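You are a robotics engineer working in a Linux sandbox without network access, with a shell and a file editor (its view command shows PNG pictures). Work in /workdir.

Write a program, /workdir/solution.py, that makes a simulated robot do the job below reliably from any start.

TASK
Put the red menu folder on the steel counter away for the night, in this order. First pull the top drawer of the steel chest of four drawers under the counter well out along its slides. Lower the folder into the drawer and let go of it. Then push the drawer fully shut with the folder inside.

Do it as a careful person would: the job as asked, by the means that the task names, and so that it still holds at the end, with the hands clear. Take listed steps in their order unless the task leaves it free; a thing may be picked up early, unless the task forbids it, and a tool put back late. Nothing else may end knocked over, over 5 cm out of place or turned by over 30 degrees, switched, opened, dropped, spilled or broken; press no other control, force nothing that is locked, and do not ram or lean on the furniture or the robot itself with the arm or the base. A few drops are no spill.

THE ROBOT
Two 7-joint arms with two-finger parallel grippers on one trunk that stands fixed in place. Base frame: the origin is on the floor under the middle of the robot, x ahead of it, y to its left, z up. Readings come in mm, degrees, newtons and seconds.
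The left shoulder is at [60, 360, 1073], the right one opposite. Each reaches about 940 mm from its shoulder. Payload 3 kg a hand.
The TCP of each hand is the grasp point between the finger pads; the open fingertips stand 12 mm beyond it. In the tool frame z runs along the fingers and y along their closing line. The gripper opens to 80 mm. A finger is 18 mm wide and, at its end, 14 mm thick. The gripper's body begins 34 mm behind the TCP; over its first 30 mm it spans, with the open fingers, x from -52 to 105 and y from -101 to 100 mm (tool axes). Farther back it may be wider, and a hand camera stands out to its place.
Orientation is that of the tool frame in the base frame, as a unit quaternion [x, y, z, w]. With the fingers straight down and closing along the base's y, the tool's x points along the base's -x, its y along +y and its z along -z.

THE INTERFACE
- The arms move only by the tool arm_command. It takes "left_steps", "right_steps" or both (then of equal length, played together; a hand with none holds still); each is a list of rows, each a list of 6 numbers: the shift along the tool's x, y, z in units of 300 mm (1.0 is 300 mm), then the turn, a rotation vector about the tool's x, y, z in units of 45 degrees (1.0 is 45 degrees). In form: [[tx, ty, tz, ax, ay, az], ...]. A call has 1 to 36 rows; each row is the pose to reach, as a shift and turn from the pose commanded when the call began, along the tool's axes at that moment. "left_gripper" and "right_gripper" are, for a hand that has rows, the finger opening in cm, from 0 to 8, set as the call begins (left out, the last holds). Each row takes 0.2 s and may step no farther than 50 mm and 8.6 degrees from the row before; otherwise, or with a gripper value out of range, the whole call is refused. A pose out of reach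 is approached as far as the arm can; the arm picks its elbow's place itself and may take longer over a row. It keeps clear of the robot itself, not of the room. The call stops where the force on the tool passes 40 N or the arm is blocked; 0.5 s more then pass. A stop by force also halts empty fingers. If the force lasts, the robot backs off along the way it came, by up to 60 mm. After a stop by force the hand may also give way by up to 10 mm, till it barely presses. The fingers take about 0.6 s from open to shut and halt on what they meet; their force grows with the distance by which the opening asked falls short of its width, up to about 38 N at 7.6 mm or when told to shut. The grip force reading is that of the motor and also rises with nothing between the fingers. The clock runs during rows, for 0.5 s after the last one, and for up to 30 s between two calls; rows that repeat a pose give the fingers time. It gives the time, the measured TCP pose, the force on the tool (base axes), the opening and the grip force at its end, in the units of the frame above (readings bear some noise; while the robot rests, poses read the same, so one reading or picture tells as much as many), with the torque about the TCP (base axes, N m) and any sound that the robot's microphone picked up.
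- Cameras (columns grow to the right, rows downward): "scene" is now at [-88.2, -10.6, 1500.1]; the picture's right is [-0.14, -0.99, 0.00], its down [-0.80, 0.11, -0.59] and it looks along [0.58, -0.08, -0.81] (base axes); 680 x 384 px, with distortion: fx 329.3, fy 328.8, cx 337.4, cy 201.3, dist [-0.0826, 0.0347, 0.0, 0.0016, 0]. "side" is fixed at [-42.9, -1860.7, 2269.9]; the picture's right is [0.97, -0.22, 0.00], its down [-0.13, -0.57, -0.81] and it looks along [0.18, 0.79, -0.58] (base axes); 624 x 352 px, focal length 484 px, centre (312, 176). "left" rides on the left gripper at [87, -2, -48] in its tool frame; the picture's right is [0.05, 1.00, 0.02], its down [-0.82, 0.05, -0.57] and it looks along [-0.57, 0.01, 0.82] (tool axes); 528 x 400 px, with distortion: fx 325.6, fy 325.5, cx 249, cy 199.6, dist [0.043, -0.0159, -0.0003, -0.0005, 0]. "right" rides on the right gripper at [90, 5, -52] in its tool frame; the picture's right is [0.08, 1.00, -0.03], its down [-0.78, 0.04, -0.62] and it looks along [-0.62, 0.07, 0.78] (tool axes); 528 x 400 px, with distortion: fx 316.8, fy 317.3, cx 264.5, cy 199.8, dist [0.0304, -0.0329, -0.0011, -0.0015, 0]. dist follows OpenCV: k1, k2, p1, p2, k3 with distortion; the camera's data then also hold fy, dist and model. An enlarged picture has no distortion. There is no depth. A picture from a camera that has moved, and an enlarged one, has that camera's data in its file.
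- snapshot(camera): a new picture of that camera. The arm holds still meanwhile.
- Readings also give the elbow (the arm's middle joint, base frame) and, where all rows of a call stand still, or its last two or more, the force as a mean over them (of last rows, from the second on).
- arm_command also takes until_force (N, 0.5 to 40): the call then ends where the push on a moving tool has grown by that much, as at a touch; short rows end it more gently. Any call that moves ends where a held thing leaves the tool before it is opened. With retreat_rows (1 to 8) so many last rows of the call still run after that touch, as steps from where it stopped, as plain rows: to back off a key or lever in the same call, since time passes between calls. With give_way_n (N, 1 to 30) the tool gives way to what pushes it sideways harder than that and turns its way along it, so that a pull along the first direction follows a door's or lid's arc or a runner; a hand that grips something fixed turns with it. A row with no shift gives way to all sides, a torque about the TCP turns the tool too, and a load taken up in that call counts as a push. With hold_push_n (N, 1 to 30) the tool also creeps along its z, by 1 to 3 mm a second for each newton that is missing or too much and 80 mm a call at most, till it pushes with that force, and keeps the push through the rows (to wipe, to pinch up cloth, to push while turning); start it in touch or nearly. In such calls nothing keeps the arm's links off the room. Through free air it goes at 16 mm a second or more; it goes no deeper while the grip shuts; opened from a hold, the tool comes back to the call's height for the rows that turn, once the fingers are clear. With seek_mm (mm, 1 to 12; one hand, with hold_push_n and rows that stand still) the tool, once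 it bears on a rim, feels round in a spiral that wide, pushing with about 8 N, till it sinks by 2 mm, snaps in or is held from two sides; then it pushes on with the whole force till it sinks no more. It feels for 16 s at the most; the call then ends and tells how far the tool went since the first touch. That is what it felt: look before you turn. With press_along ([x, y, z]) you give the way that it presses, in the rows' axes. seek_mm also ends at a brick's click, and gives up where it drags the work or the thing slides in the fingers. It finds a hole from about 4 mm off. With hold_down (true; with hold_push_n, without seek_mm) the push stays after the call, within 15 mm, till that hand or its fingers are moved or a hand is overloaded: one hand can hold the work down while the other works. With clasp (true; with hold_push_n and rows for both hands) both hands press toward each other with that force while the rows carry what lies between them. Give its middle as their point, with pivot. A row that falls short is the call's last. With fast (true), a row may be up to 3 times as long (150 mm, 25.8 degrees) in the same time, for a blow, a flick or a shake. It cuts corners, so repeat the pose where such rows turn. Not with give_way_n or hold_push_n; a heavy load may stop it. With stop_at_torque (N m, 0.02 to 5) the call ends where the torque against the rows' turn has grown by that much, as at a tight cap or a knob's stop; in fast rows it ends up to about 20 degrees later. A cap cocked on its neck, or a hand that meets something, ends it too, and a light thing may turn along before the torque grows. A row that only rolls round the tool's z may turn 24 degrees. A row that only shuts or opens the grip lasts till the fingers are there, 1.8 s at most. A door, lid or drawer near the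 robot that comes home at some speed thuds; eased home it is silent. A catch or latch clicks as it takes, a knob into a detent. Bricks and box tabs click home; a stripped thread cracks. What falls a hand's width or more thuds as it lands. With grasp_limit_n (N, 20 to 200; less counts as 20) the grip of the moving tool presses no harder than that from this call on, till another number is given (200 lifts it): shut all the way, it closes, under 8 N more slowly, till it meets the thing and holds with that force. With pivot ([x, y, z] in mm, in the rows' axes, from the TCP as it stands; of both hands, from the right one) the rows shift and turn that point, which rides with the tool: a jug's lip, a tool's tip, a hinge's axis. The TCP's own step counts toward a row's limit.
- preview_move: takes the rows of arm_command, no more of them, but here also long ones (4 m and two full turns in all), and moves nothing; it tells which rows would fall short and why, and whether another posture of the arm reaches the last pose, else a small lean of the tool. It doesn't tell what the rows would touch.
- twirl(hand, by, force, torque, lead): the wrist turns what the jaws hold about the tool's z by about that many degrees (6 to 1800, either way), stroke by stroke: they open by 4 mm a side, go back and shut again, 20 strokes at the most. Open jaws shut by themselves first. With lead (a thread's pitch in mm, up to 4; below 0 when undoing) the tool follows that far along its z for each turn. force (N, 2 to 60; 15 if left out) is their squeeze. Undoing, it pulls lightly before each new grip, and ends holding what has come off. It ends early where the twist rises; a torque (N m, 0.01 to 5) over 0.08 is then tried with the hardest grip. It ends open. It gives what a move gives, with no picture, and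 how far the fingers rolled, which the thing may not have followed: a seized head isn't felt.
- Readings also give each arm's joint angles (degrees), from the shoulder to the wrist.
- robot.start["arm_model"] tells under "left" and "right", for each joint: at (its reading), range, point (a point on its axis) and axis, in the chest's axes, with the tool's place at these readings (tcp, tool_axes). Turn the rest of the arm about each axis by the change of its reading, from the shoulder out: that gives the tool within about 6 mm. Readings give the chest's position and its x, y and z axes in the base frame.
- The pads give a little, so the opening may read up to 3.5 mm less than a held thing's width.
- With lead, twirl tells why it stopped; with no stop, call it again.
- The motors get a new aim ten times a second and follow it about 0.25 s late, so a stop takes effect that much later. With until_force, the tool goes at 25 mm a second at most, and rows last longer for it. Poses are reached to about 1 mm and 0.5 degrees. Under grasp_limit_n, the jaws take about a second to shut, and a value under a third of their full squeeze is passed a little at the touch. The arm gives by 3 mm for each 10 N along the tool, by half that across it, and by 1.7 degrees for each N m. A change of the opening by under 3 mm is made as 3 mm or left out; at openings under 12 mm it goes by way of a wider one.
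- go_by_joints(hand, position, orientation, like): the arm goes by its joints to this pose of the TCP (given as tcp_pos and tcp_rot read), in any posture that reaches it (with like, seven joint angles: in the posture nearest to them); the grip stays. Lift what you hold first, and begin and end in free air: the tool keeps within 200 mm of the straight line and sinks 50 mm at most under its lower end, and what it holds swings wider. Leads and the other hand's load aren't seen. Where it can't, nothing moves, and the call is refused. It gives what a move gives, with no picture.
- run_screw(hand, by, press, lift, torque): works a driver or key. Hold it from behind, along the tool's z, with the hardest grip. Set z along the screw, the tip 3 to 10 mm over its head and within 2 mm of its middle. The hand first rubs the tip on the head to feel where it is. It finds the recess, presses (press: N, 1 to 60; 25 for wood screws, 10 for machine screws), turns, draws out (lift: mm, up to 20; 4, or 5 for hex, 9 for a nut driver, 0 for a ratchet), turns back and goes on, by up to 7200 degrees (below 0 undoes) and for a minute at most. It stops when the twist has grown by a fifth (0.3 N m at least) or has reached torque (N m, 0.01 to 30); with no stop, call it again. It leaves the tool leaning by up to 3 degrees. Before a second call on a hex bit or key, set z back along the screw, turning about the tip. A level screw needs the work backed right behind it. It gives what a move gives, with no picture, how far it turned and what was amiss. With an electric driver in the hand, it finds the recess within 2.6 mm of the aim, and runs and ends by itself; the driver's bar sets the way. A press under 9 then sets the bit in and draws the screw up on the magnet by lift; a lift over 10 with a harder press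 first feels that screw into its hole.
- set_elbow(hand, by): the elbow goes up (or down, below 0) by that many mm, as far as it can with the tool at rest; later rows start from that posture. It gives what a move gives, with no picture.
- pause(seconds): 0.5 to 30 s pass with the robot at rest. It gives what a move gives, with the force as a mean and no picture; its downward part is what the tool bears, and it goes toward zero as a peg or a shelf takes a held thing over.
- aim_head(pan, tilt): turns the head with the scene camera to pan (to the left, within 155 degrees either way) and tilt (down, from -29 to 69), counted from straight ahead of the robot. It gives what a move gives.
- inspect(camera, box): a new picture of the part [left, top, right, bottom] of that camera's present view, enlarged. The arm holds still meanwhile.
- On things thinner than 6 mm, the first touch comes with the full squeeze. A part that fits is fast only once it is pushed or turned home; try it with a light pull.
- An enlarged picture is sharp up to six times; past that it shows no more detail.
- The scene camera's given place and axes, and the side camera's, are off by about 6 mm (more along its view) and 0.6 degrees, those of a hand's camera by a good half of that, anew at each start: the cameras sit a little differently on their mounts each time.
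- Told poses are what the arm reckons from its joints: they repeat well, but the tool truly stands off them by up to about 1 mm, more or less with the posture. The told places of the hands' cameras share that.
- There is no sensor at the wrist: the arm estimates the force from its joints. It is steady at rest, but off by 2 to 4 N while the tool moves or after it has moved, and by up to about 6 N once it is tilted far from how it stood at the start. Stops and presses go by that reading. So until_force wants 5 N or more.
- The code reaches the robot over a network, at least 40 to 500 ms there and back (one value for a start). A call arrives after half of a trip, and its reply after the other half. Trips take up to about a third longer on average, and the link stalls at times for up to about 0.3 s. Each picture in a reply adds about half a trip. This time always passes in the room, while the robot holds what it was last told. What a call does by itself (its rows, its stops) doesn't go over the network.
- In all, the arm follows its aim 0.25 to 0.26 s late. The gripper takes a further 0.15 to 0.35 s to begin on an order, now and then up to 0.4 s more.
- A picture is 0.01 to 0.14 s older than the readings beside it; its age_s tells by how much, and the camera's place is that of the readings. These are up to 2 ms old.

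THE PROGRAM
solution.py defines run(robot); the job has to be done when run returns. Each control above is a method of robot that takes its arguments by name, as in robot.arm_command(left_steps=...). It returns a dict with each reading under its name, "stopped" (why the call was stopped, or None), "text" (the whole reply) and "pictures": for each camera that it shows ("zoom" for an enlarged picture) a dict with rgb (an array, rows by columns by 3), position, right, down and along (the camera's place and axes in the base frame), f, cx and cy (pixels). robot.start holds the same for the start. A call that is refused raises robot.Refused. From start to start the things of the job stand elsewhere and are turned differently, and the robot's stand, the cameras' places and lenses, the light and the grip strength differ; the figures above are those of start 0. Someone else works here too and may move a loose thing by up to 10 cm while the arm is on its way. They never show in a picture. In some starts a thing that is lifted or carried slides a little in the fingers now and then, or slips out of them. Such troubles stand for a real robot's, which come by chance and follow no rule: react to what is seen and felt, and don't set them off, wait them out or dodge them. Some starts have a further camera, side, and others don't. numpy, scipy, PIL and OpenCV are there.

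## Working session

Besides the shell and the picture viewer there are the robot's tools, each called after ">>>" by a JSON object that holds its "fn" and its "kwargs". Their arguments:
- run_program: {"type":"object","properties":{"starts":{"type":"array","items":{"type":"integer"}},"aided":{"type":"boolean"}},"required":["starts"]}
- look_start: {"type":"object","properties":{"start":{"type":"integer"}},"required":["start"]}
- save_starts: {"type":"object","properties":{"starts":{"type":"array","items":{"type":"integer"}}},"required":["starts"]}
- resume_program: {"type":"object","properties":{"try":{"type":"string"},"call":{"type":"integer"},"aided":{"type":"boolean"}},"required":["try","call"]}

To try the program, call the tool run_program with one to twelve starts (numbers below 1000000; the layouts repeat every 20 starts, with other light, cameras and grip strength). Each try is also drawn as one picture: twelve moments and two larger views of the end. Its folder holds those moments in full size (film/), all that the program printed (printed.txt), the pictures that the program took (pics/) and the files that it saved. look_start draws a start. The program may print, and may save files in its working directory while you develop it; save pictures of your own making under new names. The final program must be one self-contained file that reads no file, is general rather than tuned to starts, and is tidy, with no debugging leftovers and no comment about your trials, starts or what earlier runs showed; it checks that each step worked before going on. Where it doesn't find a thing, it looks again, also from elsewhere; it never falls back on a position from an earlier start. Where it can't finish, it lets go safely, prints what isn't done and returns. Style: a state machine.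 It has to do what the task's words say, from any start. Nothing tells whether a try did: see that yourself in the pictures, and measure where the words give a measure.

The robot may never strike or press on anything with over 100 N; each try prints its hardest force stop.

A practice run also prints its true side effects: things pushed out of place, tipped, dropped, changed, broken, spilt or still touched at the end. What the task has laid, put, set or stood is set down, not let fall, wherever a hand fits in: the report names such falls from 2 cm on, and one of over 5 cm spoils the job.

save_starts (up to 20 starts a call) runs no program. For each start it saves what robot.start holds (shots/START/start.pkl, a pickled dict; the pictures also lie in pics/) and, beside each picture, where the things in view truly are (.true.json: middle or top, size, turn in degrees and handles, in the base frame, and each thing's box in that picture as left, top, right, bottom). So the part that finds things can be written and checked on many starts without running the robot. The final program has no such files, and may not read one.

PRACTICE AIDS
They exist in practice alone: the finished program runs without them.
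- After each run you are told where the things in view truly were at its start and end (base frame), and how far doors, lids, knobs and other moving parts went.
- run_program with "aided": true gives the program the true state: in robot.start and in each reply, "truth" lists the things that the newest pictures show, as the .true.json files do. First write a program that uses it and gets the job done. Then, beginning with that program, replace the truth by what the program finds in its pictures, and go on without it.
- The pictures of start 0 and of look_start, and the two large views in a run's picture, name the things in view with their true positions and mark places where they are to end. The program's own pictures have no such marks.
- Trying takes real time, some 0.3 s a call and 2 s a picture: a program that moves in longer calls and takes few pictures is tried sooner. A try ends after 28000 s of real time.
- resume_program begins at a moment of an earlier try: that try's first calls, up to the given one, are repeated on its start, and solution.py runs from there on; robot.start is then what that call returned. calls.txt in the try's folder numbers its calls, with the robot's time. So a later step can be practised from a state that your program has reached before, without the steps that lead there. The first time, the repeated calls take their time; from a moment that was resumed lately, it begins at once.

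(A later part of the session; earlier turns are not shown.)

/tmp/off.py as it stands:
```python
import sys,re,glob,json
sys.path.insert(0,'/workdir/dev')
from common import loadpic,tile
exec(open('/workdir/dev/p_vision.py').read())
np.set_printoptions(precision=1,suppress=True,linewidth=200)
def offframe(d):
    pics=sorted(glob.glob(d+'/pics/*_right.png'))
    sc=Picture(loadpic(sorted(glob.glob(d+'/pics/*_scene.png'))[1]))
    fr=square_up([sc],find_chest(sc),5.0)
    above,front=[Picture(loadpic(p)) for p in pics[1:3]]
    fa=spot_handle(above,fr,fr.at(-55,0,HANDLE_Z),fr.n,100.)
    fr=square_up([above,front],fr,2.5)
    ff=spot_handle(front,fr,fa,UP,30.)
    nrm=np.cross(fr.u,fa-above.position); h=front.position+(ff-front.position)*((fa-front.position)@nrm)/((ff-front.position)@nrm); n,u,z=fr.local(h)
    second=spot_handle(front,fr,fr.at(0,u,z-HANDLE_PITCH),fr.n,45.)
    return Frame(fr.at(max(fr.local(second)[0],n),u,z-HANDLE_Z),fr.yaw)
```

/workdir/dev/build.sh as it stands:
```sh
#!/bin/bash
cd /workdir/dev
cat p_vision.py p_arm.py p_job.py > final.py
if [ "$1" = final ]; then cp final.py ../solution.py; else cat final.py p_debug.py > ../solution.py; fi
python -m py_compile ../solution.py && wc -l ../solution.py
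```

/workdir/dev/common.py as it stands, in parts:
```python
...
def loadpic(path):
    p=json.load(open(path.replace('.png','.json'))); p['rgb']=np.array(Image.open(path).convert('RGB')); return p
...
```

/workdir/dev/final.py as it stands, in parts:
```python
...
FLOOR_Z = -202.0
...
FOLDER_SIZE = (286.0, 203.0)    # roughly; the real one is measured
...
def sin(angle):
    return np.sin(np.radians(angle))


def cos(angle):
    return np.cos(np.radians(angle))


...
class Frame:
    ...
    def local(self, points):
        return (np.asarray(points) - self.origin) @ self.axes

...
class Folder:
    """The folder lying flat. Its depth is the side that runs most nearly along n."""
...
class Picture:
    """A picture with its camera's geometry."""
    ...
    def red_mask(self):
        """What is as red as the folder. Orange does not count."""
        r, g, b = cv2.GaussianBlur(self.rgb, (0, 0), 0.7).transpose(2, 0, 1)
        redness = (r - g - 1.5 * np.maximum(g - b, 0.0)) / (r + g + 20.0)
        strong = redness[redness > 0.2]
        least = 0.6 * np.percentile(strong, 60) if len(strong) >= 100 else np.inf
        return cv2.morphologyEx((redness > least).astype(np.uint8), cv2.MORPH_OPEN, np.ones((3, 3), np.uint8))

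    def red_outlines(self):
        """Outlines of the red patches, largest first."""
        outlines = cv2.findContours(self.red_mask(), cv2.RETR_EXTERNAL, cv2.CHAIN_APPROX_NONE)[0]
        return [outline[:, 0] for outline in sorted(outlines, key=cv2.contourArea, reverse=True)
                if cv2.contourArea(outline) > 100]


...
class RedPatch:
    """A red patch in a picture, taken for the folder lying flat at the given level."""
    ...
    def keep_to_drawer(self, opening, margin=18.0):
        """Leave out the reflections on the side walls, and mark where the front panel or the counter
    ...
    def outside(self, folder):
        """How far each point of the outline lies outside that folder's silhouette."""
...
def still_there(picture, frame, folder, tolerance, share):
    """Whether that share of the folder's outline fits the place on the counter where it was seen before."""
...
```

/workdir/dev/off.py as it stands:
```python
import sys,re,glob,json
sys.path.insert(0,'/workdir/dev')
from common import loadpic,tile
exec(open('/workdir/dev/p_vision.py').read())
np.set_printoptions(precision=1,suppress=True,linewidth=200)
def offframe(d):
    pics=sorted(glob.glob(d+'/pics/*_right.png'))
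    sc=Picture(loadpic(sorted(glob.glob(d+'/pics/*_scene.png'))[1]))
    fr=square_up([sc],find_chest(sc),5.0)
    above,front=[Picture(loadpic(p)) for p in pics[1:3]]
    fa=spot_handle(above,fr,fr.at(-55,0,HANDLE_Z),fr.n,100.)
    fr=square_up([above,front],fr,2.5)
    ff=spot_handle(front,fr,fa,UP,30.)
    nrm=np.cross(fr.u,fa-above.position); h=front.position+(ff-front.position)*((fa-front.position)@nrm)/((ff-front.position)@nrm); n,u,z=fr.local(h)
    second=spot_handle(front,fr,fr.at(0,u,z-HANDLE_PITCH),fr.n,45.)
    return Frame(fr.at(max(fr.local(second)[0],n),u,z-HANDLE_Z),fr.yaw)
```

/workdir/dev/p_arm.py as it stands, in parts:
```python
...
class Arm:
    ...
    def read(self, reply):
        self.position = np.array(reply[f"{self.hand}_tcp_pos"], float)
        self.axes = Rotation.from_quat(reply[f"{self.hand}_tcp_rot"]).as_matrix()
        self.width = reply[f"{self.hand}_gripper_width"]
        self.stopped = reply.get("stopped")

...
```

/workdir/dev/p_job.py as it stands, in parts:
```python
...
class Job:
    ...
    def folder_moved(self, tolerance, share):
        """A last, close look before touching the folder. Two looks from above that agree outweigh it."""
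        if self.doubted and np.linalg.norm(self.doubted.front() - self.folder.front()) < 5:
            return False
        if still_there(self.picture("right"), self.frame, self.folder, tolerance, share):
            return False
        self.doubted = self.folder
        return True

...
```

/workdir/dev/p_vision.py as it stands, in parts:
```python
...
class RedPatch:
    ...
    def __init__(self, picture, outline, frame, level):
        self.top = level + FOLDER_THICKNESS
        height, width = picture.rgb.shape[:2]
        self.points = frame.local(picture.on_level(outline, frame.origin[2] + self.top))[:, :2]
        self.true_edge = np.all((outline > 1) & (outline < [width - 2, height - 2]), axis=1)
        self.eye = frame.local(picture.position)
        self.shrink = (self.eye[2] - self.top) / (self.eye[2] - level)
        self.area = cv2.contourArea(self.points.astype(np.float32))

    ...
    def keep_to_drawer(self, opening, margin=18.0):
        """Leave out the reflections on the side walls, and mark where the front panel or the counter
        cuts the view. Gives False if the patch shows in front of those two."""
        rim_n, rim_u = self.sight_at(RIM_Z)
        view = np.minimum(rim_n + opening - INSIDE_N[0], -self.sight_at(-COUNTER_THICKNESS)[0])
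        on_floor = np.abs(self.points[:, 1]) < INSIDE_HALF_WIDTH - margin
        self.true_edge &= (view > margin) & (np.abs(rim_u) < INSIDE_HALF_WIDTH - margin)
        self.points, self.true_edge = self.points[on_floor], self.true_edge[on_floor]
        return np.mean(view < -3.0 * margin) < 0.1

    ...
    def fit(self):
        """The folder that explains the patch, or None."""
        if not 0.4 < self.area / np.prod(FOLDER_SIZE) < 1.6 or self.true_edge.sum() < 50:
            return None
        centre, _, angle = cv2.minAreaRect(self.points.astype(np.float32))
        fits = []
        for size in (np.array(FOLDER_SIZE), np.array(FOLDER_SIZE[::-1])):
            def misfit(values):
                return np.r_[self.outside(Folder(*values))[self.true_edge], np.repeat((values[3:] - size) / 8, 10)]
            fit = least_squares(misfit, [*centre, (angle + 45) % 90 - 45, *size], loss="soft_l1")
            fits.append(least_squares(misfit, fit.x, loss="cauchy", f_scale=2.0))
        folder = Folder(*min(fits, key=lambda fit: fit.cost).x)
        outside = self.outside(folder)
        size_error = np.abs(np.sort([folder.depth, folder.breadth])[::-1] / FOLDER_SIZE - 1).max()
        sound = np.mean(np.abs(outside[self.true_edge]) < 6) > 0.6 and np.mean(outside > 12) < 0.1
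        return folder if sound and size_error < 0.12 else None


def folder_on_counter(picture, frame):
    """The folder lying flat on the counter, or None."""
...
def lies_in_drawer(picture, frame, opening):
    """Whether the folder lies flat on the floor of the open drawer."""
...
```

View /tmp/v.png

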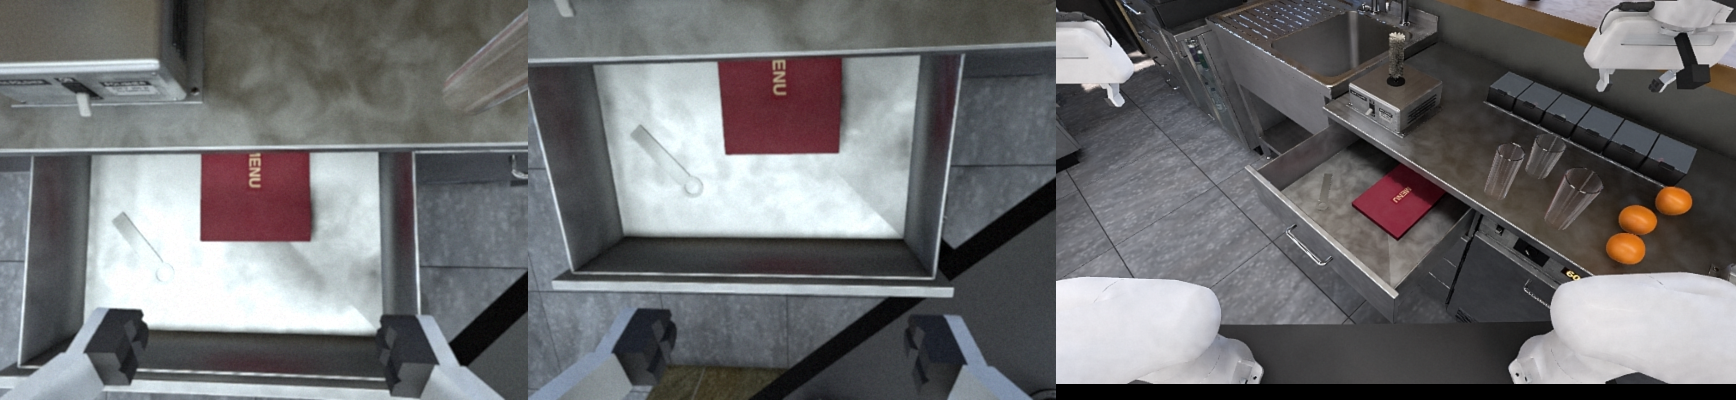

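```bash
cd /workdir && cat > /tmp/t1.py <<'E'
exec(open('/workdir/dev/off.py').read())
d='runs/046_start9'
fr=offframe(d)
for nme in ('091_right','093_right','097_scene'):
    p=Picture(loadpic(f'{d}/pics/{nme}.png'))
    print(nme, fr.local(p.position))
    for o in p.red_outlines()[:3]:
        patch=RedPatch(p,o,fr,FLOOR_Z)
        k=patch.keep_to_drawer(350)
        print('  area',patch.area/np.prod(FOLDER_SIZE),'keep',k,'true',patch.true_edge.sum(),len(patch.true_edge),patch.points.min(0) if len(patch.points) else None,patch.points.max(0) if len(patch.points) else None, patch.fit() if len(patch.points) else None)
        if patch.true_edge.sum()>50:
            centre, _, angle = cv2.minAreaRect(patch.points.astype(np.float32))
            for size in (np.array(FOLDER_SIZE), np.array(FOLDER_SIZE[::-1])):
                def misfit(values):
                    return np.r_[patch.outside(Folder(*values))[patch.true_edge], np.repeat((values[3:] - size) / 8, 10)]
                fit = least_squares(misfit, [*centre, (angle + 45) % 90 - 45, *size], loss="soft_l1")
                fit=least_squares(misfit, fit.x, loss="cauchy", f_scale=2.0)
                print('    ',fit.x,fit.cost)
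E
python /tmp/t1.py
```

```text
091_right [-85.2 -85.3 363.5]
  area 0.5207657081633577 keep True true 284 448 [-120.7 -142.3] [44.2 59.7] None
     [ 23.8 -40.4   0.6 286.  197.9] 712.5191719315467
     [-60.9 -41.3   0.6 116.7 197.9] 485.4707009003689
093_right [-57.6 -84.6 342.8]
  area 0.48931105382436735 keep True true 296 486 [-119.7 -141.1] [32.8 60.5] None
     [ 24.2 -40.7   0.  286.  198. ] 783.5120141268427
     [-65.8 -40.8   0.  105.9 197.9] 412.49555453247604
097_scene [-539.2 -474.6  646.6]
  area 0.9321637427559439 keep True true 132 192 [-127.7 -124.6] [135.   95.4] Folder(n=np.float64(27.61942536458396), u=np.float64(-12.654695467970468), yaw=np.float64(0.9481794936412815), depth=np.float64(286.000000011177), breadth=np.float64(200.72248233758697))
     [ 27.6 -12.7   0.9 286.  200.7] 102.56574383909114
     [-15.5 -13.4   0.9 199.7 200.8] 170.22676288976936
```

```bash
cd /workdir && cat > /tmp/t2.py <<'E'
exec(open('/workdir/dev/off.py').read())
d='runs/046_start9'
p=Picture(loadpic(f'{d}/pics/091_right.png'))
m=p.red_mask()
cv2.imwrite('/tmp/v.png',cv2.resize(m[130:260,180:330]*255,None,fx=4,fy=4,interpolation=cv2.INTER_NEAREST))
E
python /tmp/t2.py; ls runs | tail -60 | tr '\n' ' '
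```

```text
035_start42 035_start43 035_start6 036_start40 037_start15 037_start2 037_start23 037_start3 037_start35 037_start43 037_start49 037_start9 038_start10 038_start11 038_start12 038_start35 038_start49 038_start5 038_start7 038_start8 039_start10 040_start7 041_start1 041_start12 041_start13 041_start14 041_start16 041_start17 041_start18 041_start19 041_start4 041_start8 042_start7 043_start18 044_start100 044_start101 044_start102 044_start103 044_start104 044_start105 044_start106 044_start107 044_start108 044_start109 044_start110 044_start111 045_start0 045_start13 045_start2 045_start3 045_start4 045_start5 045_start6 045_start9 046_start0 046_start13 046_start2 046_start3 046_start5 046_start9 
```

View /tmp/v.png

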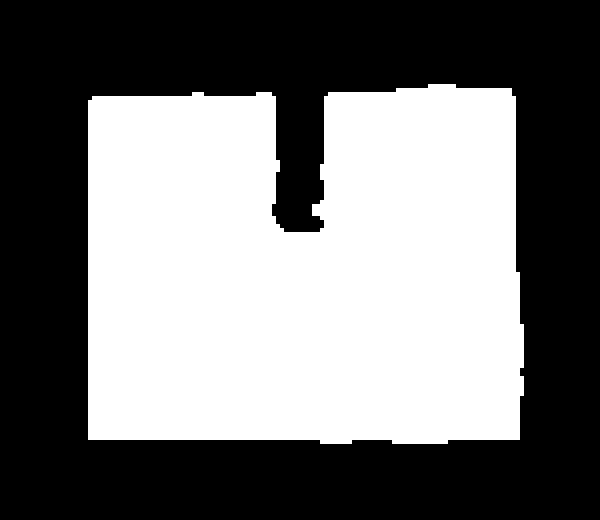

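```bash
cd /workdir && cp dev/p_vision.py /tmp/p_vision_before.py && python - <<'E'
s=open('dev/p_vision.py').read()
old='''        """Leave out the reflections on the side walls, and mark where the front panel or the counter
        cuts the view. Gives False if the patch shows in front of those two."""
'''
new='''        """Leave out the reflections on the side walls, and mark where the front panel or the counter
        cuts the view. Gives False if the patch shows in front of those two."""
'''
assert old in s
old2='''        if not 0.4 < self.area / np.prod(FOLDER_SIZE) < 1.6 or self.true_edge.sum() < 50:
            return None
'''
assert old2 in s
old3='''        self.true_edge = np.all((outline > 1) & (outline < [width - 2, height - 2]), axis=1)
'''
new3='''        # Neither the picture's border nor a notch, as the lettering leaves one, is the folder's edge.
        hull = cv2.convexHull(outline)
        notch = np.array([cv2.pointPolygonTest(hull, pixel, True) for pixel in outline.tolist()]) > 6
        self.true_edge = np.all((outline > 1) & (outline < [width - 2, height - 2]), axis=1) & ~notch
'''
assert old3 in s
s=s.replace(old3,new3)
open('dev/p_vision.py','w').write(s)
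E
cat > /tmp/t3.py <<'E'
import sys,os
from multiprocessing import Pool
exec(open('/workdir/dev/off.py').read())
old={'__name__':'__main__'}
exec(open('/tmp/p_vision_before.py').read(),old)
def do(d):
    out=[]
    try: fr=offframe(d)
    except Exception as e: return [d+' noframe']
    log=open(d+'/log.txt').read()
    m=re.findall(r'seen opening (\d+)',log)
    if not m: return [d+' no opening']
    op=float(m[0])
    n=0
    for f in sorted(glob.glob(d+'/pics/*_scene.png')+glob.glob(d+'/pics/*_right.png'))[5:]:
        p=Picture(loadpic(f)); n+=1
        a,b=old['lies_in_drawer'](p,fr,op),lies_in_drawer(p,fr,op)
        if a!=b: out.append(f'{f} drawer {a}->{b}')
        a,b=old['folder_on_counter'](p,fr),folder_on_counter(p,fr)
        if bool(a)!=bool(b): out.append(f'{f} counter {a}->{b}')
        elif a and max(abs(a.n-b.n),abs(a.u-b.u),abs(a.yaw-b.yaw),abs(a.depth-b.depth))>1.5: out.append(f'{f} counter diff {np.array([a.n,a.u,a.yaw,a.depth,a.breadth])} {np.array([b.n,b.u,b.yaw,b.depth,b.breadth])}')
    return out+[f'{d} {n} pics']
ds=sorted(glob.glob('runs/04[1-6]_*')+glob.glob('runs/038_*'))
with Pool(os.cpu_count()) as P:
    for o in P.map(do,ds): print('\n'.join(o))
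E
time python /tmp/t3.py 2>&1 | cut -c1-220
```

```text
runs/038_start10 10 pics
runs/038_start11 12 pics
runs/038_start12 29 pics
runs/038_start35 10 pics
runs/038_start49/pics/086_right.png drawer False->True
runs/038_start49/pics/099_right.png drawer False->True
runs/038_start49/pics/113_right.png drawer False->True
runs/038_start49/pics/126_right.png drawer False->True
runs/038_start49/pics/139_right.png drawer False->True
runs/038_start49/pics/152_right.png drawer False->True
runs/038_start49/pics/165_right.png drawer False->True
runs/038_start49 43 pics
runs/038_start5 10 pics
runs/038_start7 8 pics
runs/038_start8/pics/038_right.png counter None->Folder(n=np.float64(158.85502246327587), u=np.float64(-88.2995435390976), yaw=np.float64(-0.06602869721440816), depth=np.float64(285.9999999408008), breadth=np.float64(188
runs/038_start8 30 pics
runs/041_start1/pics/038_right.png counter None->Folder(n=np.float64(133.49592143333211), u=np.float64(-98.79786361006929), yaw=np.float64(-0.14499513857383983), depth=np.float64(286.0000000169357), breadth=np.float64(20
runs/041_start1 8 pics
runs/041_start12 10 pics
runs/041_start13 10 pics
runs/041_start14 13 pics
runs/041_start16 10 pics
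runs/041_start17 10 pics
runs/041_start18/pics/038_right.png counter None->Folder(n=np.float64(151.0126060108836), u=np.float64(-95.24935790332553), yaw=np.float64(-0.10033298779481022), depth=np.float64(286.00000009502446), breadth=np.float64(1
runs/041_start18 10 pics
runs/041_start19/pics/037_right.png counter None->Folder(n=np.float64(176.06982133984087), u=np.float64(-103.16673562477176), yaw=np.float64(5.286057425688486), depth=np.float64(285.99999995325675), breadth=np.float64(20
runs/041_start19 10 pics
runs/041_start4 10 pics
runs/041_start8/pics/037_right.png counter None->Folder(n=np.float64(154.77857059471427), u=np.float64(-88.78846115921604), yaw=np.float64(-0.03871985678832583), depth=np.float64(286.0076816965165), breadth=np.float64(19
runs/041_start8 10 pics
runs/042_start7 noframe
runs/043_start18 noframe
runs/044_start100 10 pics
runs/044_start101/pics/038_right.png counter None->Folder(n=np.float64(153.85305559191212), u=np.float64(-98.39535448976682), yaw=np.float64(-0.31458838366287395), depth=np.float64(285.99999998714407), breadth=np.float64
runs/044_start101 10 pics
runs/044_start102 10 pics
runs/044_start103 10 pics
runs/044_start104 10 pics
runs/044_start105 10 pics
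runs/044_start106 10 pics
runs/044_start107 10 pics
runs/044_start108 10 pics
runs/044_start109 10 pics
runs/044_start110 10 pics
runs/044_start111 10 pics
runs/045_start0 7 pics
runs/045_start13 7 pics
runs/045_start2 7 pics
runs/045_start3/pics/037_right.png counter None->Folder(n=np.float64(246.31060815051367), u=np.float64(-164.66069595919257), yaw=np.float64(13.105695811159265), depth=np.float64(202.74438722967415), breadth=np.float64(27
runs/045_start3 7 pics
runs/045_start4 7 pics
runs/045_start5 7 pics
runs/045_start6 7 pics
runs/045_start9 7 pics
runs/046_start0 14 pics
runs/046_start13 16 pics
runs/046_start2 20 pics
runs/046_start3/pics/037_right.png counter None->Folder(n=np.float64(246.72806613618022), u=np.float64(-164.36136008502336), yaw=np.float64(13.110870089876906), depth=np.float64(203.244880136023), breadth=np.float64(277.
runs/046_start3 14 pics
runs/046_start5 13 pics
runs/046_start9/pics/084_right.png drawer False->True
runs/046_start9/pics/091_right.png drawer False->True
runs/046_start9/pics/093_right.png drawer False->True
runs/046_start9/pics/102_right.png drawer False->True
runs/046_start9/pics/109_right.png drawer False->True
runs/046_start9/pics/112_right.png drawer False->True
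runs/046_start9/pics/120_right.png drawer False->True
runs/046_start9/pics/127_right.png drawer False->True
runs/046_start9/pics/129_right.png drawer False->True
runs/046_start9/pics/138_right.png drawer False->True
runs/046_start9/pics/145_right.png drawer False->True
runs/046_start9/pics/147_right.png drawer False->True
runs/046_start9/pics/156_right.png drawer False->True
runs/046_start9/pics/163_right.png drawer False->True
runs/046_start9/pics/165_right.png drawer False->True
runs/046_start9/pics/173_right.png drawer False->True
runs/046_start9/pics/180_right.png drawer False->True
runs/046_start9/pics/182_right.png drawer False->True
runs/046_start9/pics/190_right.png drawer False->True
runs/046_start9/pics/197_right.png drawer False->True
runs/046_start9/pics/199_right.png drawer False->True
runs/046_start9 57 pics
real	0m52.078s
user	1m37.953s
sys	0m1.807s
```

```bash
cd /workdir && cat > /tmp/t4.py <<'E'
import sys,os
from multiprocessing import Pool
exec(open('/workdir/dev/off.py').read())
old={'__name__':'__main__'}
exec(open('/tmp/p_vision_before.py').read(),old)
def do(d):
    fr=offframe(d)
    pics=[Picture(loadpic(f)) for f in sorted(glob.glob(d+'/pics/*_right.png'))[3:]]
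    res=[]
    for a,b in zip(pics,pics[1:]):
        za,zb=fr.local(a.position)[2],fr.local(b.position)[2]
        if za>340 and zb<300:
            f=folder_on_counter(a,fr)
            if not f: continue
            slide=abs(b.axes[0]@fr.u)>0.8
            tol,share=(8.,.5) if slide else (18.,.75)
            for r in (0,15,30,60):
                for ang in range(0,360,45):
                    g=replace(f,n=f.n+r*cos(ang),u=f.u+r*sin(ang))
                    res.append((slide,r,old['still_there'](b,fr,g,tol,share),still_there(b,fr,g,tol,share)))
                    if r==0: break
    return res
ds=sorted(glob.glob('runs/04[145]_*'))
with Pool(os.cpu_count()) as P:
    R=np.array(sum(P.map(do,ds),[]),float)
for s in (1,0):
    for r in (0,15,30,60):
        x=R[(R[:,0]==s)&(R[:,1]==r)]
        print('slide' if s else 'take',r,len(x),'old',x[:,2].sum(),'new',x[:,3].sum())
E
time python /tmp/t4.py 2>&1 | cut -c1-220
```

```text
slide 0 30 old 30.0 new 30.0
slide 15 240 old 33.0 new 37.0
slide 30 240 old 21.0 new 23.0
slide 60 240 old 18.0 new 18.0
take 0 30 old 30.0 new 30.0
take 15 240 old 225.0 new 225.0
take 30 240 old 7.0 new 7.0
take 60 240 old 1.0 new 1.0
real	0m29.220s
user	0m54.504s
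sys	0m1.395s
```

```bash
cd /workdir/dev && grep -n "notch" p_vision.py; ./build.sh final && cd .. && python - <<'E'
import re,ast
s=open('solution.py').read()
t=ast.parse(s)
names=[n.targets[0].id for n in t.body if isinstance(n,ast.Assign)]
names+=[n.name for n in ast.walk(t) if isinstance(n,(ast.FunctionDef,ast.ClassDef))]
for n in names:
    c=len(re.findall(r'\b'+n+r'\b',s))
    if c<2: print('unused?',n)
print('max line',max(map(len,s.splitlines())))
print([l for l in s.splitlines() if re.search(r'truth|open\(|debug|log\(|hook|trial|start \d',l)])
E
python -m pyflakes solution.py 2>&1 | head
```

```text
270:        # Neither the picture's border nor a notch, as the lettering leaves one, is the folder's edge.
272:        notch = np.array([cv2.pointPolygonTest(hull, pixel, True) for pixel in outline.tolist()]) > 6
273:        self.true_edge = np.all((outline > 1) & (outline < [width - 2, height - 2]), axis=1) & ~notch
914 ../solution.py
max line 118
['        return np.log(cv2.GaussianBlur(grey, (0, 0), 0.7) + 0.4 * np.median(grey) + 1.0)', '        trial = Frame(frame.origin, yaw)', '            centre = trial.at(0, 0, -80)', '            grid = plane(centre, unit(np.cross(trial.u, centre - picture.position)), trial.u,']
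python3.13: No module named pyflakes
```

>>> {"fn": "run_program", "kwargs": {"starts": [112,113,114,115,116,117,118,119,120,121,122,123], "aided": false}}

```text
start 112: the program ran to its end; ended at 192 s after 80 calls; force stops 1, the hardest at 40 N; side effects: none; picture: runs/047_start112/film.png
truly, at the start (base frame, mm): bar tool drawer middle [834.0, 141.0, 699.0], slid to 56.1 (shut 0.0, open 484.0); menu folder middle [884.0, 22.0, 865.0], turned 6.0 degrees; highball glass middle [761.0, -237.0, 928.0], turned -83.0 degrees; tumbler middle [857.0, -258.0, 908.0], turned 129.0 degrees; glasswasher power switch middle [725.0, -244.0, 762.0], turned to 50.0 degrees (shut 0.0, open 50.0); beer glass middle [807.0, -405.0, 930.0], turned -171.0 degrees; polisher's switch middle [705.0, 263.0, 898.0], turned to -0.0 degrees (shut 0.0, open 50.0); glasswasher programme dial middle [736.0, -344.0, 755.0], turned to 0.0 degrees (shut 0.0, open 90.0); polishing brush middle [830.0, 271.0, 1029.0], turned to 0.0 degrees (shut 0.0, open 360.0)
truly, at the end (base frame, mm): bar tool drawer middle [889.0, 144.0, 699.0], slid to -0.0 (shut 0.0, open 484.0); menu folder middle [1061.0, 113.0, 663.0], turned 3.0 degrees
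truly, parts that move: bar tool drawer slides from 0 (shut) to 484 (open) mm: 56.1 at the start, 0 to 401.9 on the way, -0 at the end; glasswasher power switch turns from 0 (shut) to 50 (open) degrees: 50 at the start, 50 to 50 on the way, 50 at the end; polisher's switch turns from 0 (shut) to 50 (open) degrees: -0 at the start, -0 to -0 on the way, -0 at the end; glasswasher programme dial turns from 0 (shut) to 90 (open) degrees: 0 at the start, 0 to 0 on the way, 0 at the end; polishing brush turns from 0 (shut) to 360 (open) degrees: 0 at the start, 0 to 0 on the way, 0 at the end; coaster drawer slides from 0 (shut) to 484 (open) mm: 0 at the start, 0 to 0 on the way, 0 at the end; lid of the olive well turns from 0 (shut) to 95 (open) degrees: -0 at the start, -0 to -0 on the way, -0 at the end; lid of the cherry well turns from 0 (shut) to 95 (open) degrees: -0 at the start, -0 to -0 on the way, -0 at the end

start 113: the program ran to its end; ended at 171 s after 80 calls; force stops 0; side effects: none; picture: runs/047_start113/film.png
truly, at the start (base frame, mm): bar tool drawer middle [859.0, 28.0, 707.0], slid to 31.1 (shut 0.0, open 484.0); menu folder middle [875.0, -70.0, 874.0], turned 3.0 degrees; polisher's switch middle [707.0, 150.0, 906.0], turned to -0.0 degrees (shut 0.0, open 50.0); polishing brush middle [832.0, 157.0, 1037.0], turned to 0.0 degrees (shut 0.0, open 360.0); highball glass middle [773.0, -331.0, 936.0], turned -95.0 degrees
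truly, at the end (base frame, mm): bar tool drawer middle [890.0, 29.0, 707.0], slid to -0.0 (shut 0.0, open 484.0); menu folder middle [1059.0, -4.0, 671.0], turned 3.0 degrees
truly, parts that move: bar tool drawer slides from 0 (shut) to 484 (open) mm: 31.1 at the start, 0 to 401.4 on the way, -0 at the end; polisher's switch turns from 0 (shut) to 50 (open) degrees: -0 at the start, -0 to -0 on the way, -0 at the end; polishing brush turns from 0 (shut) to 360 (open) degrees: 0 at the start, 0 to 0 on the way, 0 at the end; glasswasher power switch turns from 0 (shut) to 50 (open) degrees: 50 at the start, 50 to 50 on the way, 50 at the end; glasswasher programme dial turns from 0 (shut) to 90 (open) degrees: -0 at the start, -0 to -0 on the way, -0 at the end; coaster drawer slides from 0 (shut) to 484 (open) mm: 0 at the start, 0 to 0 on the way, 0 at the end; lid of the olive well turns from 0 (shut) to 95 (open) degrees: -0 at the start, -0 to -0 on the way, -0 at the end; lid of the cherry well turns from 0 (shut) to 95 (open) degrees: -0 at the start, -0 to -0 on the way, -0 at the end

start 114: the program ran to its end; ended at 174 s after 80 calls; force stops 0; side effects: none; picture: runs/047_start114/film.png
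truly, at the start (base frame, mm): bar tool drawer middle [844.0, -200.0, 702.0], slid to 0.0 (shut 0.0, open 484.0); menu folder middle [717.0, -320.0, 868.0], turned -29.0 degrees; highball glass middle [506.0, -405.0, 930.0], turned -168.0 degrees; tumbler middle [567.0, -510.0, 911.0], turned 164.0 degrees; polisher's switch middle [808.0, 17.0, 901.0], turned to -0.0 degrees (shut 0.0, open 50.0); beer glass middle [327.0, -489.0, 933.0], turned 70.0 degrees; glasswasher programme dial middle [381.0, -416.0, 758.0], turned to -0.0 degrees (shut 0.0, open 90.0); polishing brush middle [898.0, -71.0, 1032.0], turned to 0.0 degrees (shut 0.0, open 360.0)
truly, at the end (base frame, mm): bar tool drawer middle [844.0, -200.0, 702.0], slid to -0.0 (shut 0.0, open 484.0); menu folder middle [934.0, -350.0, 666.0], turned -44.0 degrees; beer glass middle [327.0, -489.0, 933.0], turned 70.0 degrees; highball glass middle [506.0, -405.0, 930.0], turned -168.0 degrees; tumbler middle [567.0, -510.0, 911.0], turned 164.0 degrees; orange middle [261.0, -587.0, 893.0], turned 23.0 degrees; orange middle [385.0, -664.0, 893.0], turned 116.0 degrees
truly, parts that move: bar tool drawer slides from 0 (shut) to 484 (open) mm: 0 at the start, 0 to 394.7 on the way, -0 at the end; polisher's switch turns from 0 (shut) to 50 (open) degrees: -0 at the start, -0 to -0 on the way, -0 at the end; glasswasher programme dial turns from 0 (shut) to 90 (open) degrees: -0 at the start, -0 to -0 on the way, -0 at the end; polishing brush turns from 0 (shut) to 360 (open) degrees: 0 at the start, 0 to 0 on the way, 0 at the end; coaster drawer slides from 0 (shut) to 484 (open) mm: 0 at the start, 0 to 0 on the way, 0 at the end; cloth drawer slides from 0 (shut) to 484 (open) mm: 0 at the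 start, 0 to 0 on the way, 0 at the end; lid of the olive well turns from 0 (shut) to 95 (open) degrees: -0 at the start, -0 to -0 on the way, -0 at the end; lid of the cherry well turns from 0 (shut) to 95 (open) degrees: -0 at the start, -0 to -0 on the way, -0 at the end

start 115: the program ran to its end; ended at 180 s after 80 calls; force stops 0; side effects: none; picture: runs/047_start115/film.png
truly, at the start (base frame, mm): bar tool drawer middle [992.0, -11.0, 701.0], slid to 0.0 (shut 0.0, open 484.0); menu folder middle [895.0, -156.0, 868.0], turned -19.0 degrees; polisher's switch middle [827.0, 134.0, 900.0], turned to -0.0 degrees (shut 0.0, open 50.0); polishing brush middle [952.0, 123.0, 1031.0], turned to 0.0 degrees (shut 0.0, open 360.0)
truly, at the end (base frame, mm): bar tool drawer middle [992.0, -11.0, 701.0], slid to 0.0 (shut 0.0, open 484.0); menu folder middle [1157.0, -68.0, 665.0], turned -5.0 degrees
truly, parts that move: bar tool drawer slides from 0 (shut) to 484 (open) mm: 0 at the start, 0 to 396.9 on the way, 0 at the end; polisher's switch turns from 0 (shut) to 50 (open) degrees: -0 at the start, -0 to -0 on the way, -0 at the end; polishing brush turns from 0 (shut) to 360 (open) degrees: 0 at the start, 0 to 0 on the way, 0 at the end; glasswasher power switch turns from 0 (shut) to 50 (open) degrees: 50 at the start, 50 to 50 on the way, 50 at the end; glasswasher programme dial turns from 0 (shut) to 90 (open) degrees: -0 at the start, -0 to -0 on the way, -0 at the end; coaster drawer slides from 0 (shut) to 484 (open) mm: 0 at the start, 0 to 0 on the way, 0 at the end; cloth drawer slides from 0 (shut) to 484 (open) mm: 0 at the start, 0 to 0 on the way, 0 at the end; lid of the olive well turns from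 0 (shut) to 95 (open) degrees: -0 at the start, -0 to -0 on the way, -0 at the end

start 116: the program ran to its end; ended at 152 s after 80 calls; force stops 0; side effects: none; picture: runs/047_start116/film.png
truly, at the start (base frame, mm): bar tool drawer middle [866.0, 98.0, 695.0], slid to 60.4 (shut 0.0, open 484.0); menu folder middle [860.0, -45.0, 862.0], turned -163.0 degrees; polisher's switch middle [755.0, 233.0, 894.0], turned to -0.0 degrees (shut 0.0, open 50.0); highball glass middle [775.0, -250.0, 924.0], turned -164.0 degrees; polishing brush middle [880.0, 228.0, 1025.0], turned to 0.0 degrees (shut 0.0, open 360.0); glasswasher power switch middle [725.0, -274.0, 758.0], turned to 50.0 degrees (shut 0.0, open 50.0); beer glass middle [777.0, -444.0, 926.0], turned 113.0 degrees; glasswasher programme dial middle [726.0, -375.0, 751.0], turned to -0.0 degrees (shut 0.0, open 90.0)
truly, at the end (base frame, mm): bar tool drawer middle [927.0, 96.0, 695.0], slid to 0.0 (shut 0.0, open 484.0); menu folder middle [1057.0, 48.0, 659.0], turned 177.0 degrees
truly, parts that move: bar tool drawer slides from 0 (shut) to 484 (open) mm: 60.4 at the start, -0 to 392.2 on the way, 0 at the end; polisher's switch turns from 0 (shut) to 50 (open) degrees: -0 at the start, -0 to -0 on the way, -0 at the end; polishing brush turns from 0 (shut) to 360 (open) degrees: 0 at the start, 0 to 0 on the way, 0 at the end; glasswasher power switch turns from 0 (shut) to 50 (open) degrees: 50 at the start, 50 to 50 on the way, 50 at the end; glasswasher programme dial turns from 0 (shut) to 90 (open) degrees: -0 at the start, -0 to -0 on the way, -0 at the end; coaster drawer slides from 0 (shut) to 484 (open) mm: 0 at the start, 0 to 0 on the way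, 0 at the end; lid of the olive well turns from 0 (shut) to 95 (open) degrees: -0 at the start, -0 to -0 on the way, -0 at the end; lid of the cherry well turns from 0 (shut) to 95 (open) degrees: -0 at the start, -0 to -0 on the way, -0 at the end

start 117: the program ran to its end; ended at 135 s after 68 calls; force stops 0; side effects: menu folder tipped; picture: runs/047_start117/film.png
truly, at the start (base frame, mm): bar tool drawer middle [771.0, -106.0, 701.0], slid to 76.9 (shut 0.0, open 484.0); menu folder middle [799.0, -250.0, 867.0], turned 158.0 degrees; highball glass middle [740.0, -448.0, 929.0], turned -131.0 degrees; polisher's switch middle [678.0, 29.0, 899.0], turned to -0.0 degrees (shut 0.0, open 50.0); glasswasher power switch middle [642.0, -478.0, 764.0], turned to 50.0 degrees (shut 0.0, open 50.0); tumbler middle [805.0, -538.0, 909.0], turned -153.0 degrees; glasswasher programme dial middle [642.0, -578.0, 757.0], turned to -0.0 degrees (shut 0.0, open 90.0); beer glass middle [763.0, -667.0, 932.0], turned 157.0 degrees; orange middle [657.0, -739.0, 891.0], turned 84.0 degrees; polishing brush middle [803.0, 22.0, 1030.0], turned to 0.0 degrees (shut 0.0, open 360.0)
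truly, at the end (base frame, mm): bar tool drawer middle [848.0, -110.0, 701.0], slid to -0.0 (shut 0.0, open 484.0); menu folder middle [871.0, 36.0, 667.0], turned 170.0 degrees
truly, parts that move: bar tool drawer slides from 0 (shut) to 484 (open) mm: 76.9 at the start, -0 to 408 on the way, -0 at the end; polisher's switch turns from 0 (shut) to 50 (open) degrees: -0 at the start, -0 to -0 on the way, -0 at the end; glasswasher power switch turns from 0 (shut) to 50 (open) degrees: 50 at the start, 50 to 50 on the way, 50 at the end; glasswasher programme dial turns from 0 (shut) to 90 (open) degrees: -0 at the start, -0 to -0 on the way, -0 at the end; polishing brush turns from 0 (shut) to 360 (open) degrees: 0 at the start, 0 to 0 on the way, 0 at the end; coaster drawer slides from 0 (shut) to 484 (open) mm: 0 at the start, 0 to 0 on the way, 0 at the end; lid of the olive well turns from 0 (shut) to 95 (open) degrees: -0 at the start, -0 to -0 on the way, -0 at the end; lid of the cherry well turns from 0 (shut) to 95 (open) degrees: -0 at the start, -0 to -0 on the way, -0 at the end
Setback in lower_folder: the folder has slipped out
Not done as asked: the folder slipped into the drawer before it was laid down.

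start 118: the program ran to its end; ended at 157 s after 80 calls; force stops 1, the hardest at 40 N; side effects: none; picture: runs/047_start118/film.png
truly, at the start (base frame, mm): bar tool drawer middle [913.0, 3.0, 702.0], slid to 0.0 (shut 0.0, open 484.0); menu folder middle [842.0, -96.0, 868.0], turned 1.0 degrees; polisher's switch middle [734.0, 131.0, 901.0], turned to -0.0 degrees (shut 0.0, open 50.0); highball glass middle [796.0, -410.0, 930.0], turned -168.0 degrees; polishing brush middle [860.0, 133.0, 1032.0], turned to 0.0 degrees (shut 0.0, open 360.0); beer glass middle [778.0, -528.0, 933.0], turned 101.0 degrees; glasswasher power switch middle [731.0, -377.0, 765.0], turned to 50.0 degrees (shut 0.0, open 50.0); glasswasher programme dial middle [738.0, -477.0, 758.0], turned to -0.0 degrees (shut 0.0, open 90.0); orange middle [765.0, -632.0, 892.0], turned 136.0 degrees; tumbler middle [941.0, -393.0, 910.0], turned 103.0 degrees
truly, at the end (base frame, mm): bar tool drawer middle [913.0, 3.0, 702.0], slid to 0.0 (shut 0.0, open 484.0); menu folder middle [1082.0, -39.0, 666.0], turned 2.0 degrees
truly, parts that move: bar tool drawer slides from 0 (shut) to 484 (open) mm: 0 at the start, 0 to 399.2 on the way, 0 at the end; polisher's switch turns from 0 (shut) to 50 (open) degrees: -0 at the start, -0 to -0 on the way, -0 at the end; polishing brush turns from 0 (shut) to 360 (open) degrees: 0 at the start, 0 to 0 on the way, 0 at the end; glasswasher power switch turns from 0 (shut) to 50 (open) degrees: 50 at the start, 50 to 50 on the way, 50 at the end; glasswasher programme dial turns from 0 (shut) to 90 (open) degrees: -0 at the start, -0 to -0 on the way, -0 at the end; coaster drawer slides from 0 (shut) to 484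 (open) mm: 0 at the start, 0 to 0 on the way, 0 at the end; cloth drawer slides from 0 (shut) to 484 (open) mm: 0 at the start, 0 to 0 on the way, 0 at the end; lid of the olive well turns from 0 (shut) to 95 (open) degrees: -0 at the start, -0 to -0 on the way, -0 at the end

start 119: the program ran to its end; ended at 165 s after 80 calls; force stops 0; side effects: none; picture: runs/047_start119/film.png
truly, at the start (base frame, mm): bar tool drawer middle [856.0, -56.0, 711.0], slid to 47.4 (shut 0.0, open 484.0); menu folder middle [838.0, -175.0, 878.0], turned 5.0 degrees; polishing brush middle [852.0, 74.0, 1041.0], turned to 0.0 degrees (shut 0.0, open 360.0); polisher's switch middle [727.0, 75.0, 910.0], turned to -0.0 degrees (shut 0.0, open 50.0); highball glass middle [732.0, -420.0, 940.0], turned -169.0 degrees; glasswasher power switch middle [713.0, -433.0, 774.0], turned to 50.0 degrees (shut 0.0, open 50.0); beer glass middle [801.0, -549.0, 942.0], turned 83.0 degrees; glasswasher programme dial middle [718.0, -533.0, 767.0], turned to -0.0 degrees (shut 0.0, open 90.0)
truly, at the end (base frame, mm): bar tool drawer middle [903.0, -56.0, 711.0], slid to -0.0 (shut 0.0, open 484.0); menu folder middle [1065.0, -102.0, 675.0], turned 0.0 degrees; highball glass middle [732.0, -420.0, 940.0], turned -169.0 degrees
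truly, parts that move: bar tool drawer slides from 0 (shut) to 484 (open) mm: 47.4 at the start, 0 to 398.3 on the way, -0 at the end; polishing brush turns from 0 (shut) to 360 (open) degrees: 0 at the start, 0 to 0 on the way, 0 at the end; polisher's switch turns from 0 (shut) to 50 (open) degrees: -0 at the start, -0 to -0 on the way, -0 at the end; glasswasher power switch turns from 0 (shut) to 50 (open) degrees: 50 at the start, 50 to 50 on the way, 50 at the end; glasswasher programme dial turns from 0 (shut) to 90 (open) degrees: -0 at the start, -0 to -0 on the way, -0 at the end; coaster drawer slides from 0 (shut) to 484 (open) mm: 0 at the start, 0 to 0 on the way, 0 at the end; lid of the olive well turns from 0 (shut) to 95 (open) degrees: -0 at the start, -0 to -0 on the way, -0 at the end; lid of the cherry well turns from 0 (shut) to 95 (open) degrees: -0 at the start, -0 to -0 on the way, -0 at the end

start 120: the program ran to its end; ended at 181 s after 88 calls; force stops 1, the hardest at 40 N; side effects: none; picture: runs/047_start120/film.png
truly, at the start (base frame, mm): bar tool drawer middle [827.0, 85.0, 704.0], slid to 26.9 (shut 0.0, open 484.0); menu folder middle [761.0, -19.0, 871.0], turned 5.0 degrees; polisher's switch middle [667.0, 203.0, 903.0], turned to -0.0 degrees (shut 0.0, open 50.0); highball glass middle [736.0, -253.0, 933.0], turned -79.0 degrees; polishing brush middle [792.0, 213.0, 1034.0], turned to 0.0 degrees (shut 0.0, open 360.0); tumbler middle [820.0, -296.0, 913.0], turned 130.0 degrees; beer glass middle [762.0, -413.0, 935.0], turned 77.0 degrees; glasswasher power switch middle [698.0, -304.0, 767.0], turned to 50.0 degrees (shut 0.0, open 50.0)
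truly, at the end (base frame, mm): bar tool drawer middle [854.0, 87.0, 704.0], slid to -0.0 (shut 0.0, open 484.0); menu folder middle [1032.0, 58.0, 668.0], turned 5.0 degrees
truly, parts that move: bar tool drawer slides from 0 (shut) to 484 (open) mm: 26.9 at the start, -0 to 401.3 on the way, -0 at the end; polisher's switch turns from 0 (shut) to 50 (open) degrees: -0 at the start, -0 to -0 on the way, -0 at the end; polishing brush turns from 0 (shut) to 360 (open) degrees: 0 at the start, 0 to 0 on the way, 0 at the end; glasswasher power switch turns from 0 (shut) to 50 (open) degrees: 50 at the start, 50 to 50 on the way, 50 at the end; glasswasher programme dial turns from 0 (shut) to 90 (open) degrees: -0 at the start, -0 to -0 on the way, -0 at the end; coaster drawer slides from 0 (shut) to 484 (open) mm: 0 at the start, 0 to 0 on the way, 0 at the end; lid of the olive well turns from 0 (shut) to 95 (open) degrees: -0 at the start, -0 to -0 on the way, -0 at the end; lid of the cherry well turns from 0 (shut) to 95 (open) degrees: -0 at the start, -0 to -0 on the way, -0 at the end

start 121: the program ran to its end; ended at 167 s after 80 calls; force stops 0; side effects: none; picture: runs/047_start121/film.png
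truly, at the start (base frame, mm): bar tool drawer middle [961.0, 168.0, 713.0], slid to 0.0 (shut 0.0, open 484.0); menu folder middle [870.0, 60.0, 879.0], turned 4.0 degrees; highball glass middle [863.0, -174.0, 941.0], turned -129.0 degrees; polisher's switch middle [775.0, 284.0, 911.0], turned to -0.0 degrees (shut 0.0, open 50.0); polishing brush middle [900.0, 294.0, 1043.0], turned to 0.0 degrees (shut 0.0, open 360.0); beer glass middle [858.0, -372.0, 944.0], turned 118.0 degrees; tumbler middle [931.0, -275.0, 921.0], turned 115.0 degrees; glasswasher power switch middle [804.0, -223.0, 776.0], turned to 50.0 degrees (shut 0.0, open 50.0)
truly, at the end (base frame, mm): bar tool drawer middle [961.0, 168.0, 713.0], slid to 0.0 (shut 0.0, open 484.0); menu folder middle [1127.0, 140.0, 676.0], turned 4.0 degrees
truly, parts that move: bar tool drawer slides from 0 (shut) to 484 (open) mm: 0 at the start, 0 to 398.7 on the way, 0 at the end; polisher's switch turns from 0 (shut) to 50 (open) degrees: -0 at the start, -0 to -0 on the way, -0 at the end; polishing brush turns from 0 (shut) to 360 (open) degrees: 0 at the start, 0 to 0 on the way, 0 at the end; glasswasher power switch turns from 0 (shut) to 50 (open) degrees: 50 at the start, 50 to 50 on the way, 50 at the end; glasswasher programme dial turns from 0 (shut) to 90 (open) degrees: -0 at the start, -0 to -0 on the way, -0 at the end; coaster drawer slides from 0 (shut) to 484 (open) mm: 0 at the start, 0 to 0 on the way, 0 at the end; cloth drawer slides from 0 (shut) to 484 (open) mm: 0 at the start, 0 to 0 on the way, 0 at the end; lid of the olive well turns from 0 (shut) to 95 (open) degrees: -0 at the start, -0 to -0 on the way, -0 at the end

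start 122: the program ran to its end; ended at 158 s after 80 calls; force stops 0; side effects: none; picture: runs/047_start122/film.png
truly, at the start (base frame, mm): bar tool drawer middle [886.0, -46.0, 708.0], slid to 0.0 (shut 0.0, open 484.0); menu folder middle [859.0, -192.0, 874.0], turned -18.0 degrees; polishing brush middle [832.0, 83.0, 1037.0], turned to 0.0 degrees (shut 0.0, open 360.0); polisher's switch middle [707.0, 80.0, 906.0], turned to -0.0 degrees (shut 0.0, open 50.0); highball glass middle [842.0, -451.0, 936.0], turned -147.0 degrees; beer glass middle [746.0, -599.0, 939.0], turned 152.0 degrees; glasswasher power switch middle [708.0, -428.0, 771.0], turned to 50.0 degrees (shut 0.0, open 50.0); glasswasher programme dial middle [715.0, -528.0, 764.0], turned to -0.0 degrees (shut 0.0, open 90.0); tumbler middle [895.0, -556.0, 916.0], turned -177.0 degrees
truly, at the end (base frame, mm): bar tool drawer middle [886.0, -46.0, 708.0], slid to -0.0 (shut 0.0, open 484.0); menu folder middle [1058.0, -86.0, 671.0], turned 1.0 degrees
truly, parts that move: bar tool drawer slides from 0 (shut) to 484 (open) mm: 0 at the start, 0 to 402.1 on the way, -0 at the end; polishing brush turns from 0 (shut) to 360 (open) degrees: 0 at the start, 0 to 0 on the way, 0 at the end; polisher's switch turns from 0 (shut) to 50 (open) degrees: -0 at the start, -0 to -0 on the way, -0 at the end; glasswasher power switch turns from 0 (shut) to 50 (open) degrees: 50 at the start, 50 to 50 on the way, 50 at the end; glasswasher programme dial turns from 0 (shut) to 90 (open) degrees: -0 at the start, -0 to -0 on the way, -0 at the end; coaster drawer slides from 0 (shut) to 484 (open) mm: 0 at the start, 0 to 0 on the way, 0 at the end; cloth drawer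 slides from 0 (shut) to 484 (open) mm: 0 at the start, 0 to 0 on the way, 0 at the end; lid of the olive well turns from 0 (shut) to 95 (open) degrees: -0 at the start, -0 to -0 on the way, -0 at the end

start 123: the program ran to its end; ended at 168 s after 81 calls; force stops 0; side effects: none; picture: runs/047_start123/film.png
truly, at the start (base frame, mm): bar tool drawer middle [854.0, 28.0, 704.0], slid to 31.9 (shut 0.0, open 484.0); menu folder middle [921.0, -130.0, 870.0], turned 109.0 degrees; polishing brush middle [820.0, 155.0, 1034.0], turned to 0.0 degrees (shut 0.0, open 360.0); polisher's switch middle [695.0, 141.0, 903.0], turned to -0.0 degrees (shut 0.0, open 50.0); highball glass middle [769.0, -337.0, 932.0], turned -65.0 degrees; glasswasher power switch middle [743.0, -365.0, 767.0], turned to 50.0 degrees (shut 0.0, open 50.0); beer glass middle [843.0, -505.0, 935.0], turned 106.0 degrees; glasswasher programme dial middle [759.0, -464.0, 760.0], turned to -0.0 degrees (shut 0.0, open 90.0)
truly, at the end (base frame, mm): bar tool drawer middle [886.0, 31.0, 704.0], slid to -0.0 (shut 0.0, open 484.0); menu folder middle [1009.0, -37.0, 668.0], turned 97.0 degrees
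truly, parts that move: bar tool drawer slides from 0 (shut) to 484 (open) mm: 31.9 at the start, -0 to 391.8 on the way, -0 at the end; polishing brush turns from 0 (shut) to 360 (open) degrees: 0 at the start, 0 to 0 on the way, 0 at the end; polisher's switch turns from 0 (shut) to 50 (open) degrees: -0 at the start, -0 to -0 on the way, -0 at the end; glasswasher power switch turns from 0 (shut) to 50 (open) degrees: 50 at the start, 50 to 50 on the way, 50 at the end; glasswasher programme dial turns from 0 (shut) to 90 (open) degrees: -0 at the start, -0 to -0 on the way, -0 at the end; coaster drawer slides from 0 (shut) to 484 (open) mm: 0 at the start, 0 to 0 on the way, 0 at the end; lid of the olive well turns from 0 (shut) to 95 (open) degrees: -0 at the start, -0 to -0 on the way, -0 at the end; lid of the cherry well turns from 0 (shut) to 95 (open) degrees: -0 at the start, -0 to -0 on the way, -0 at the end
```

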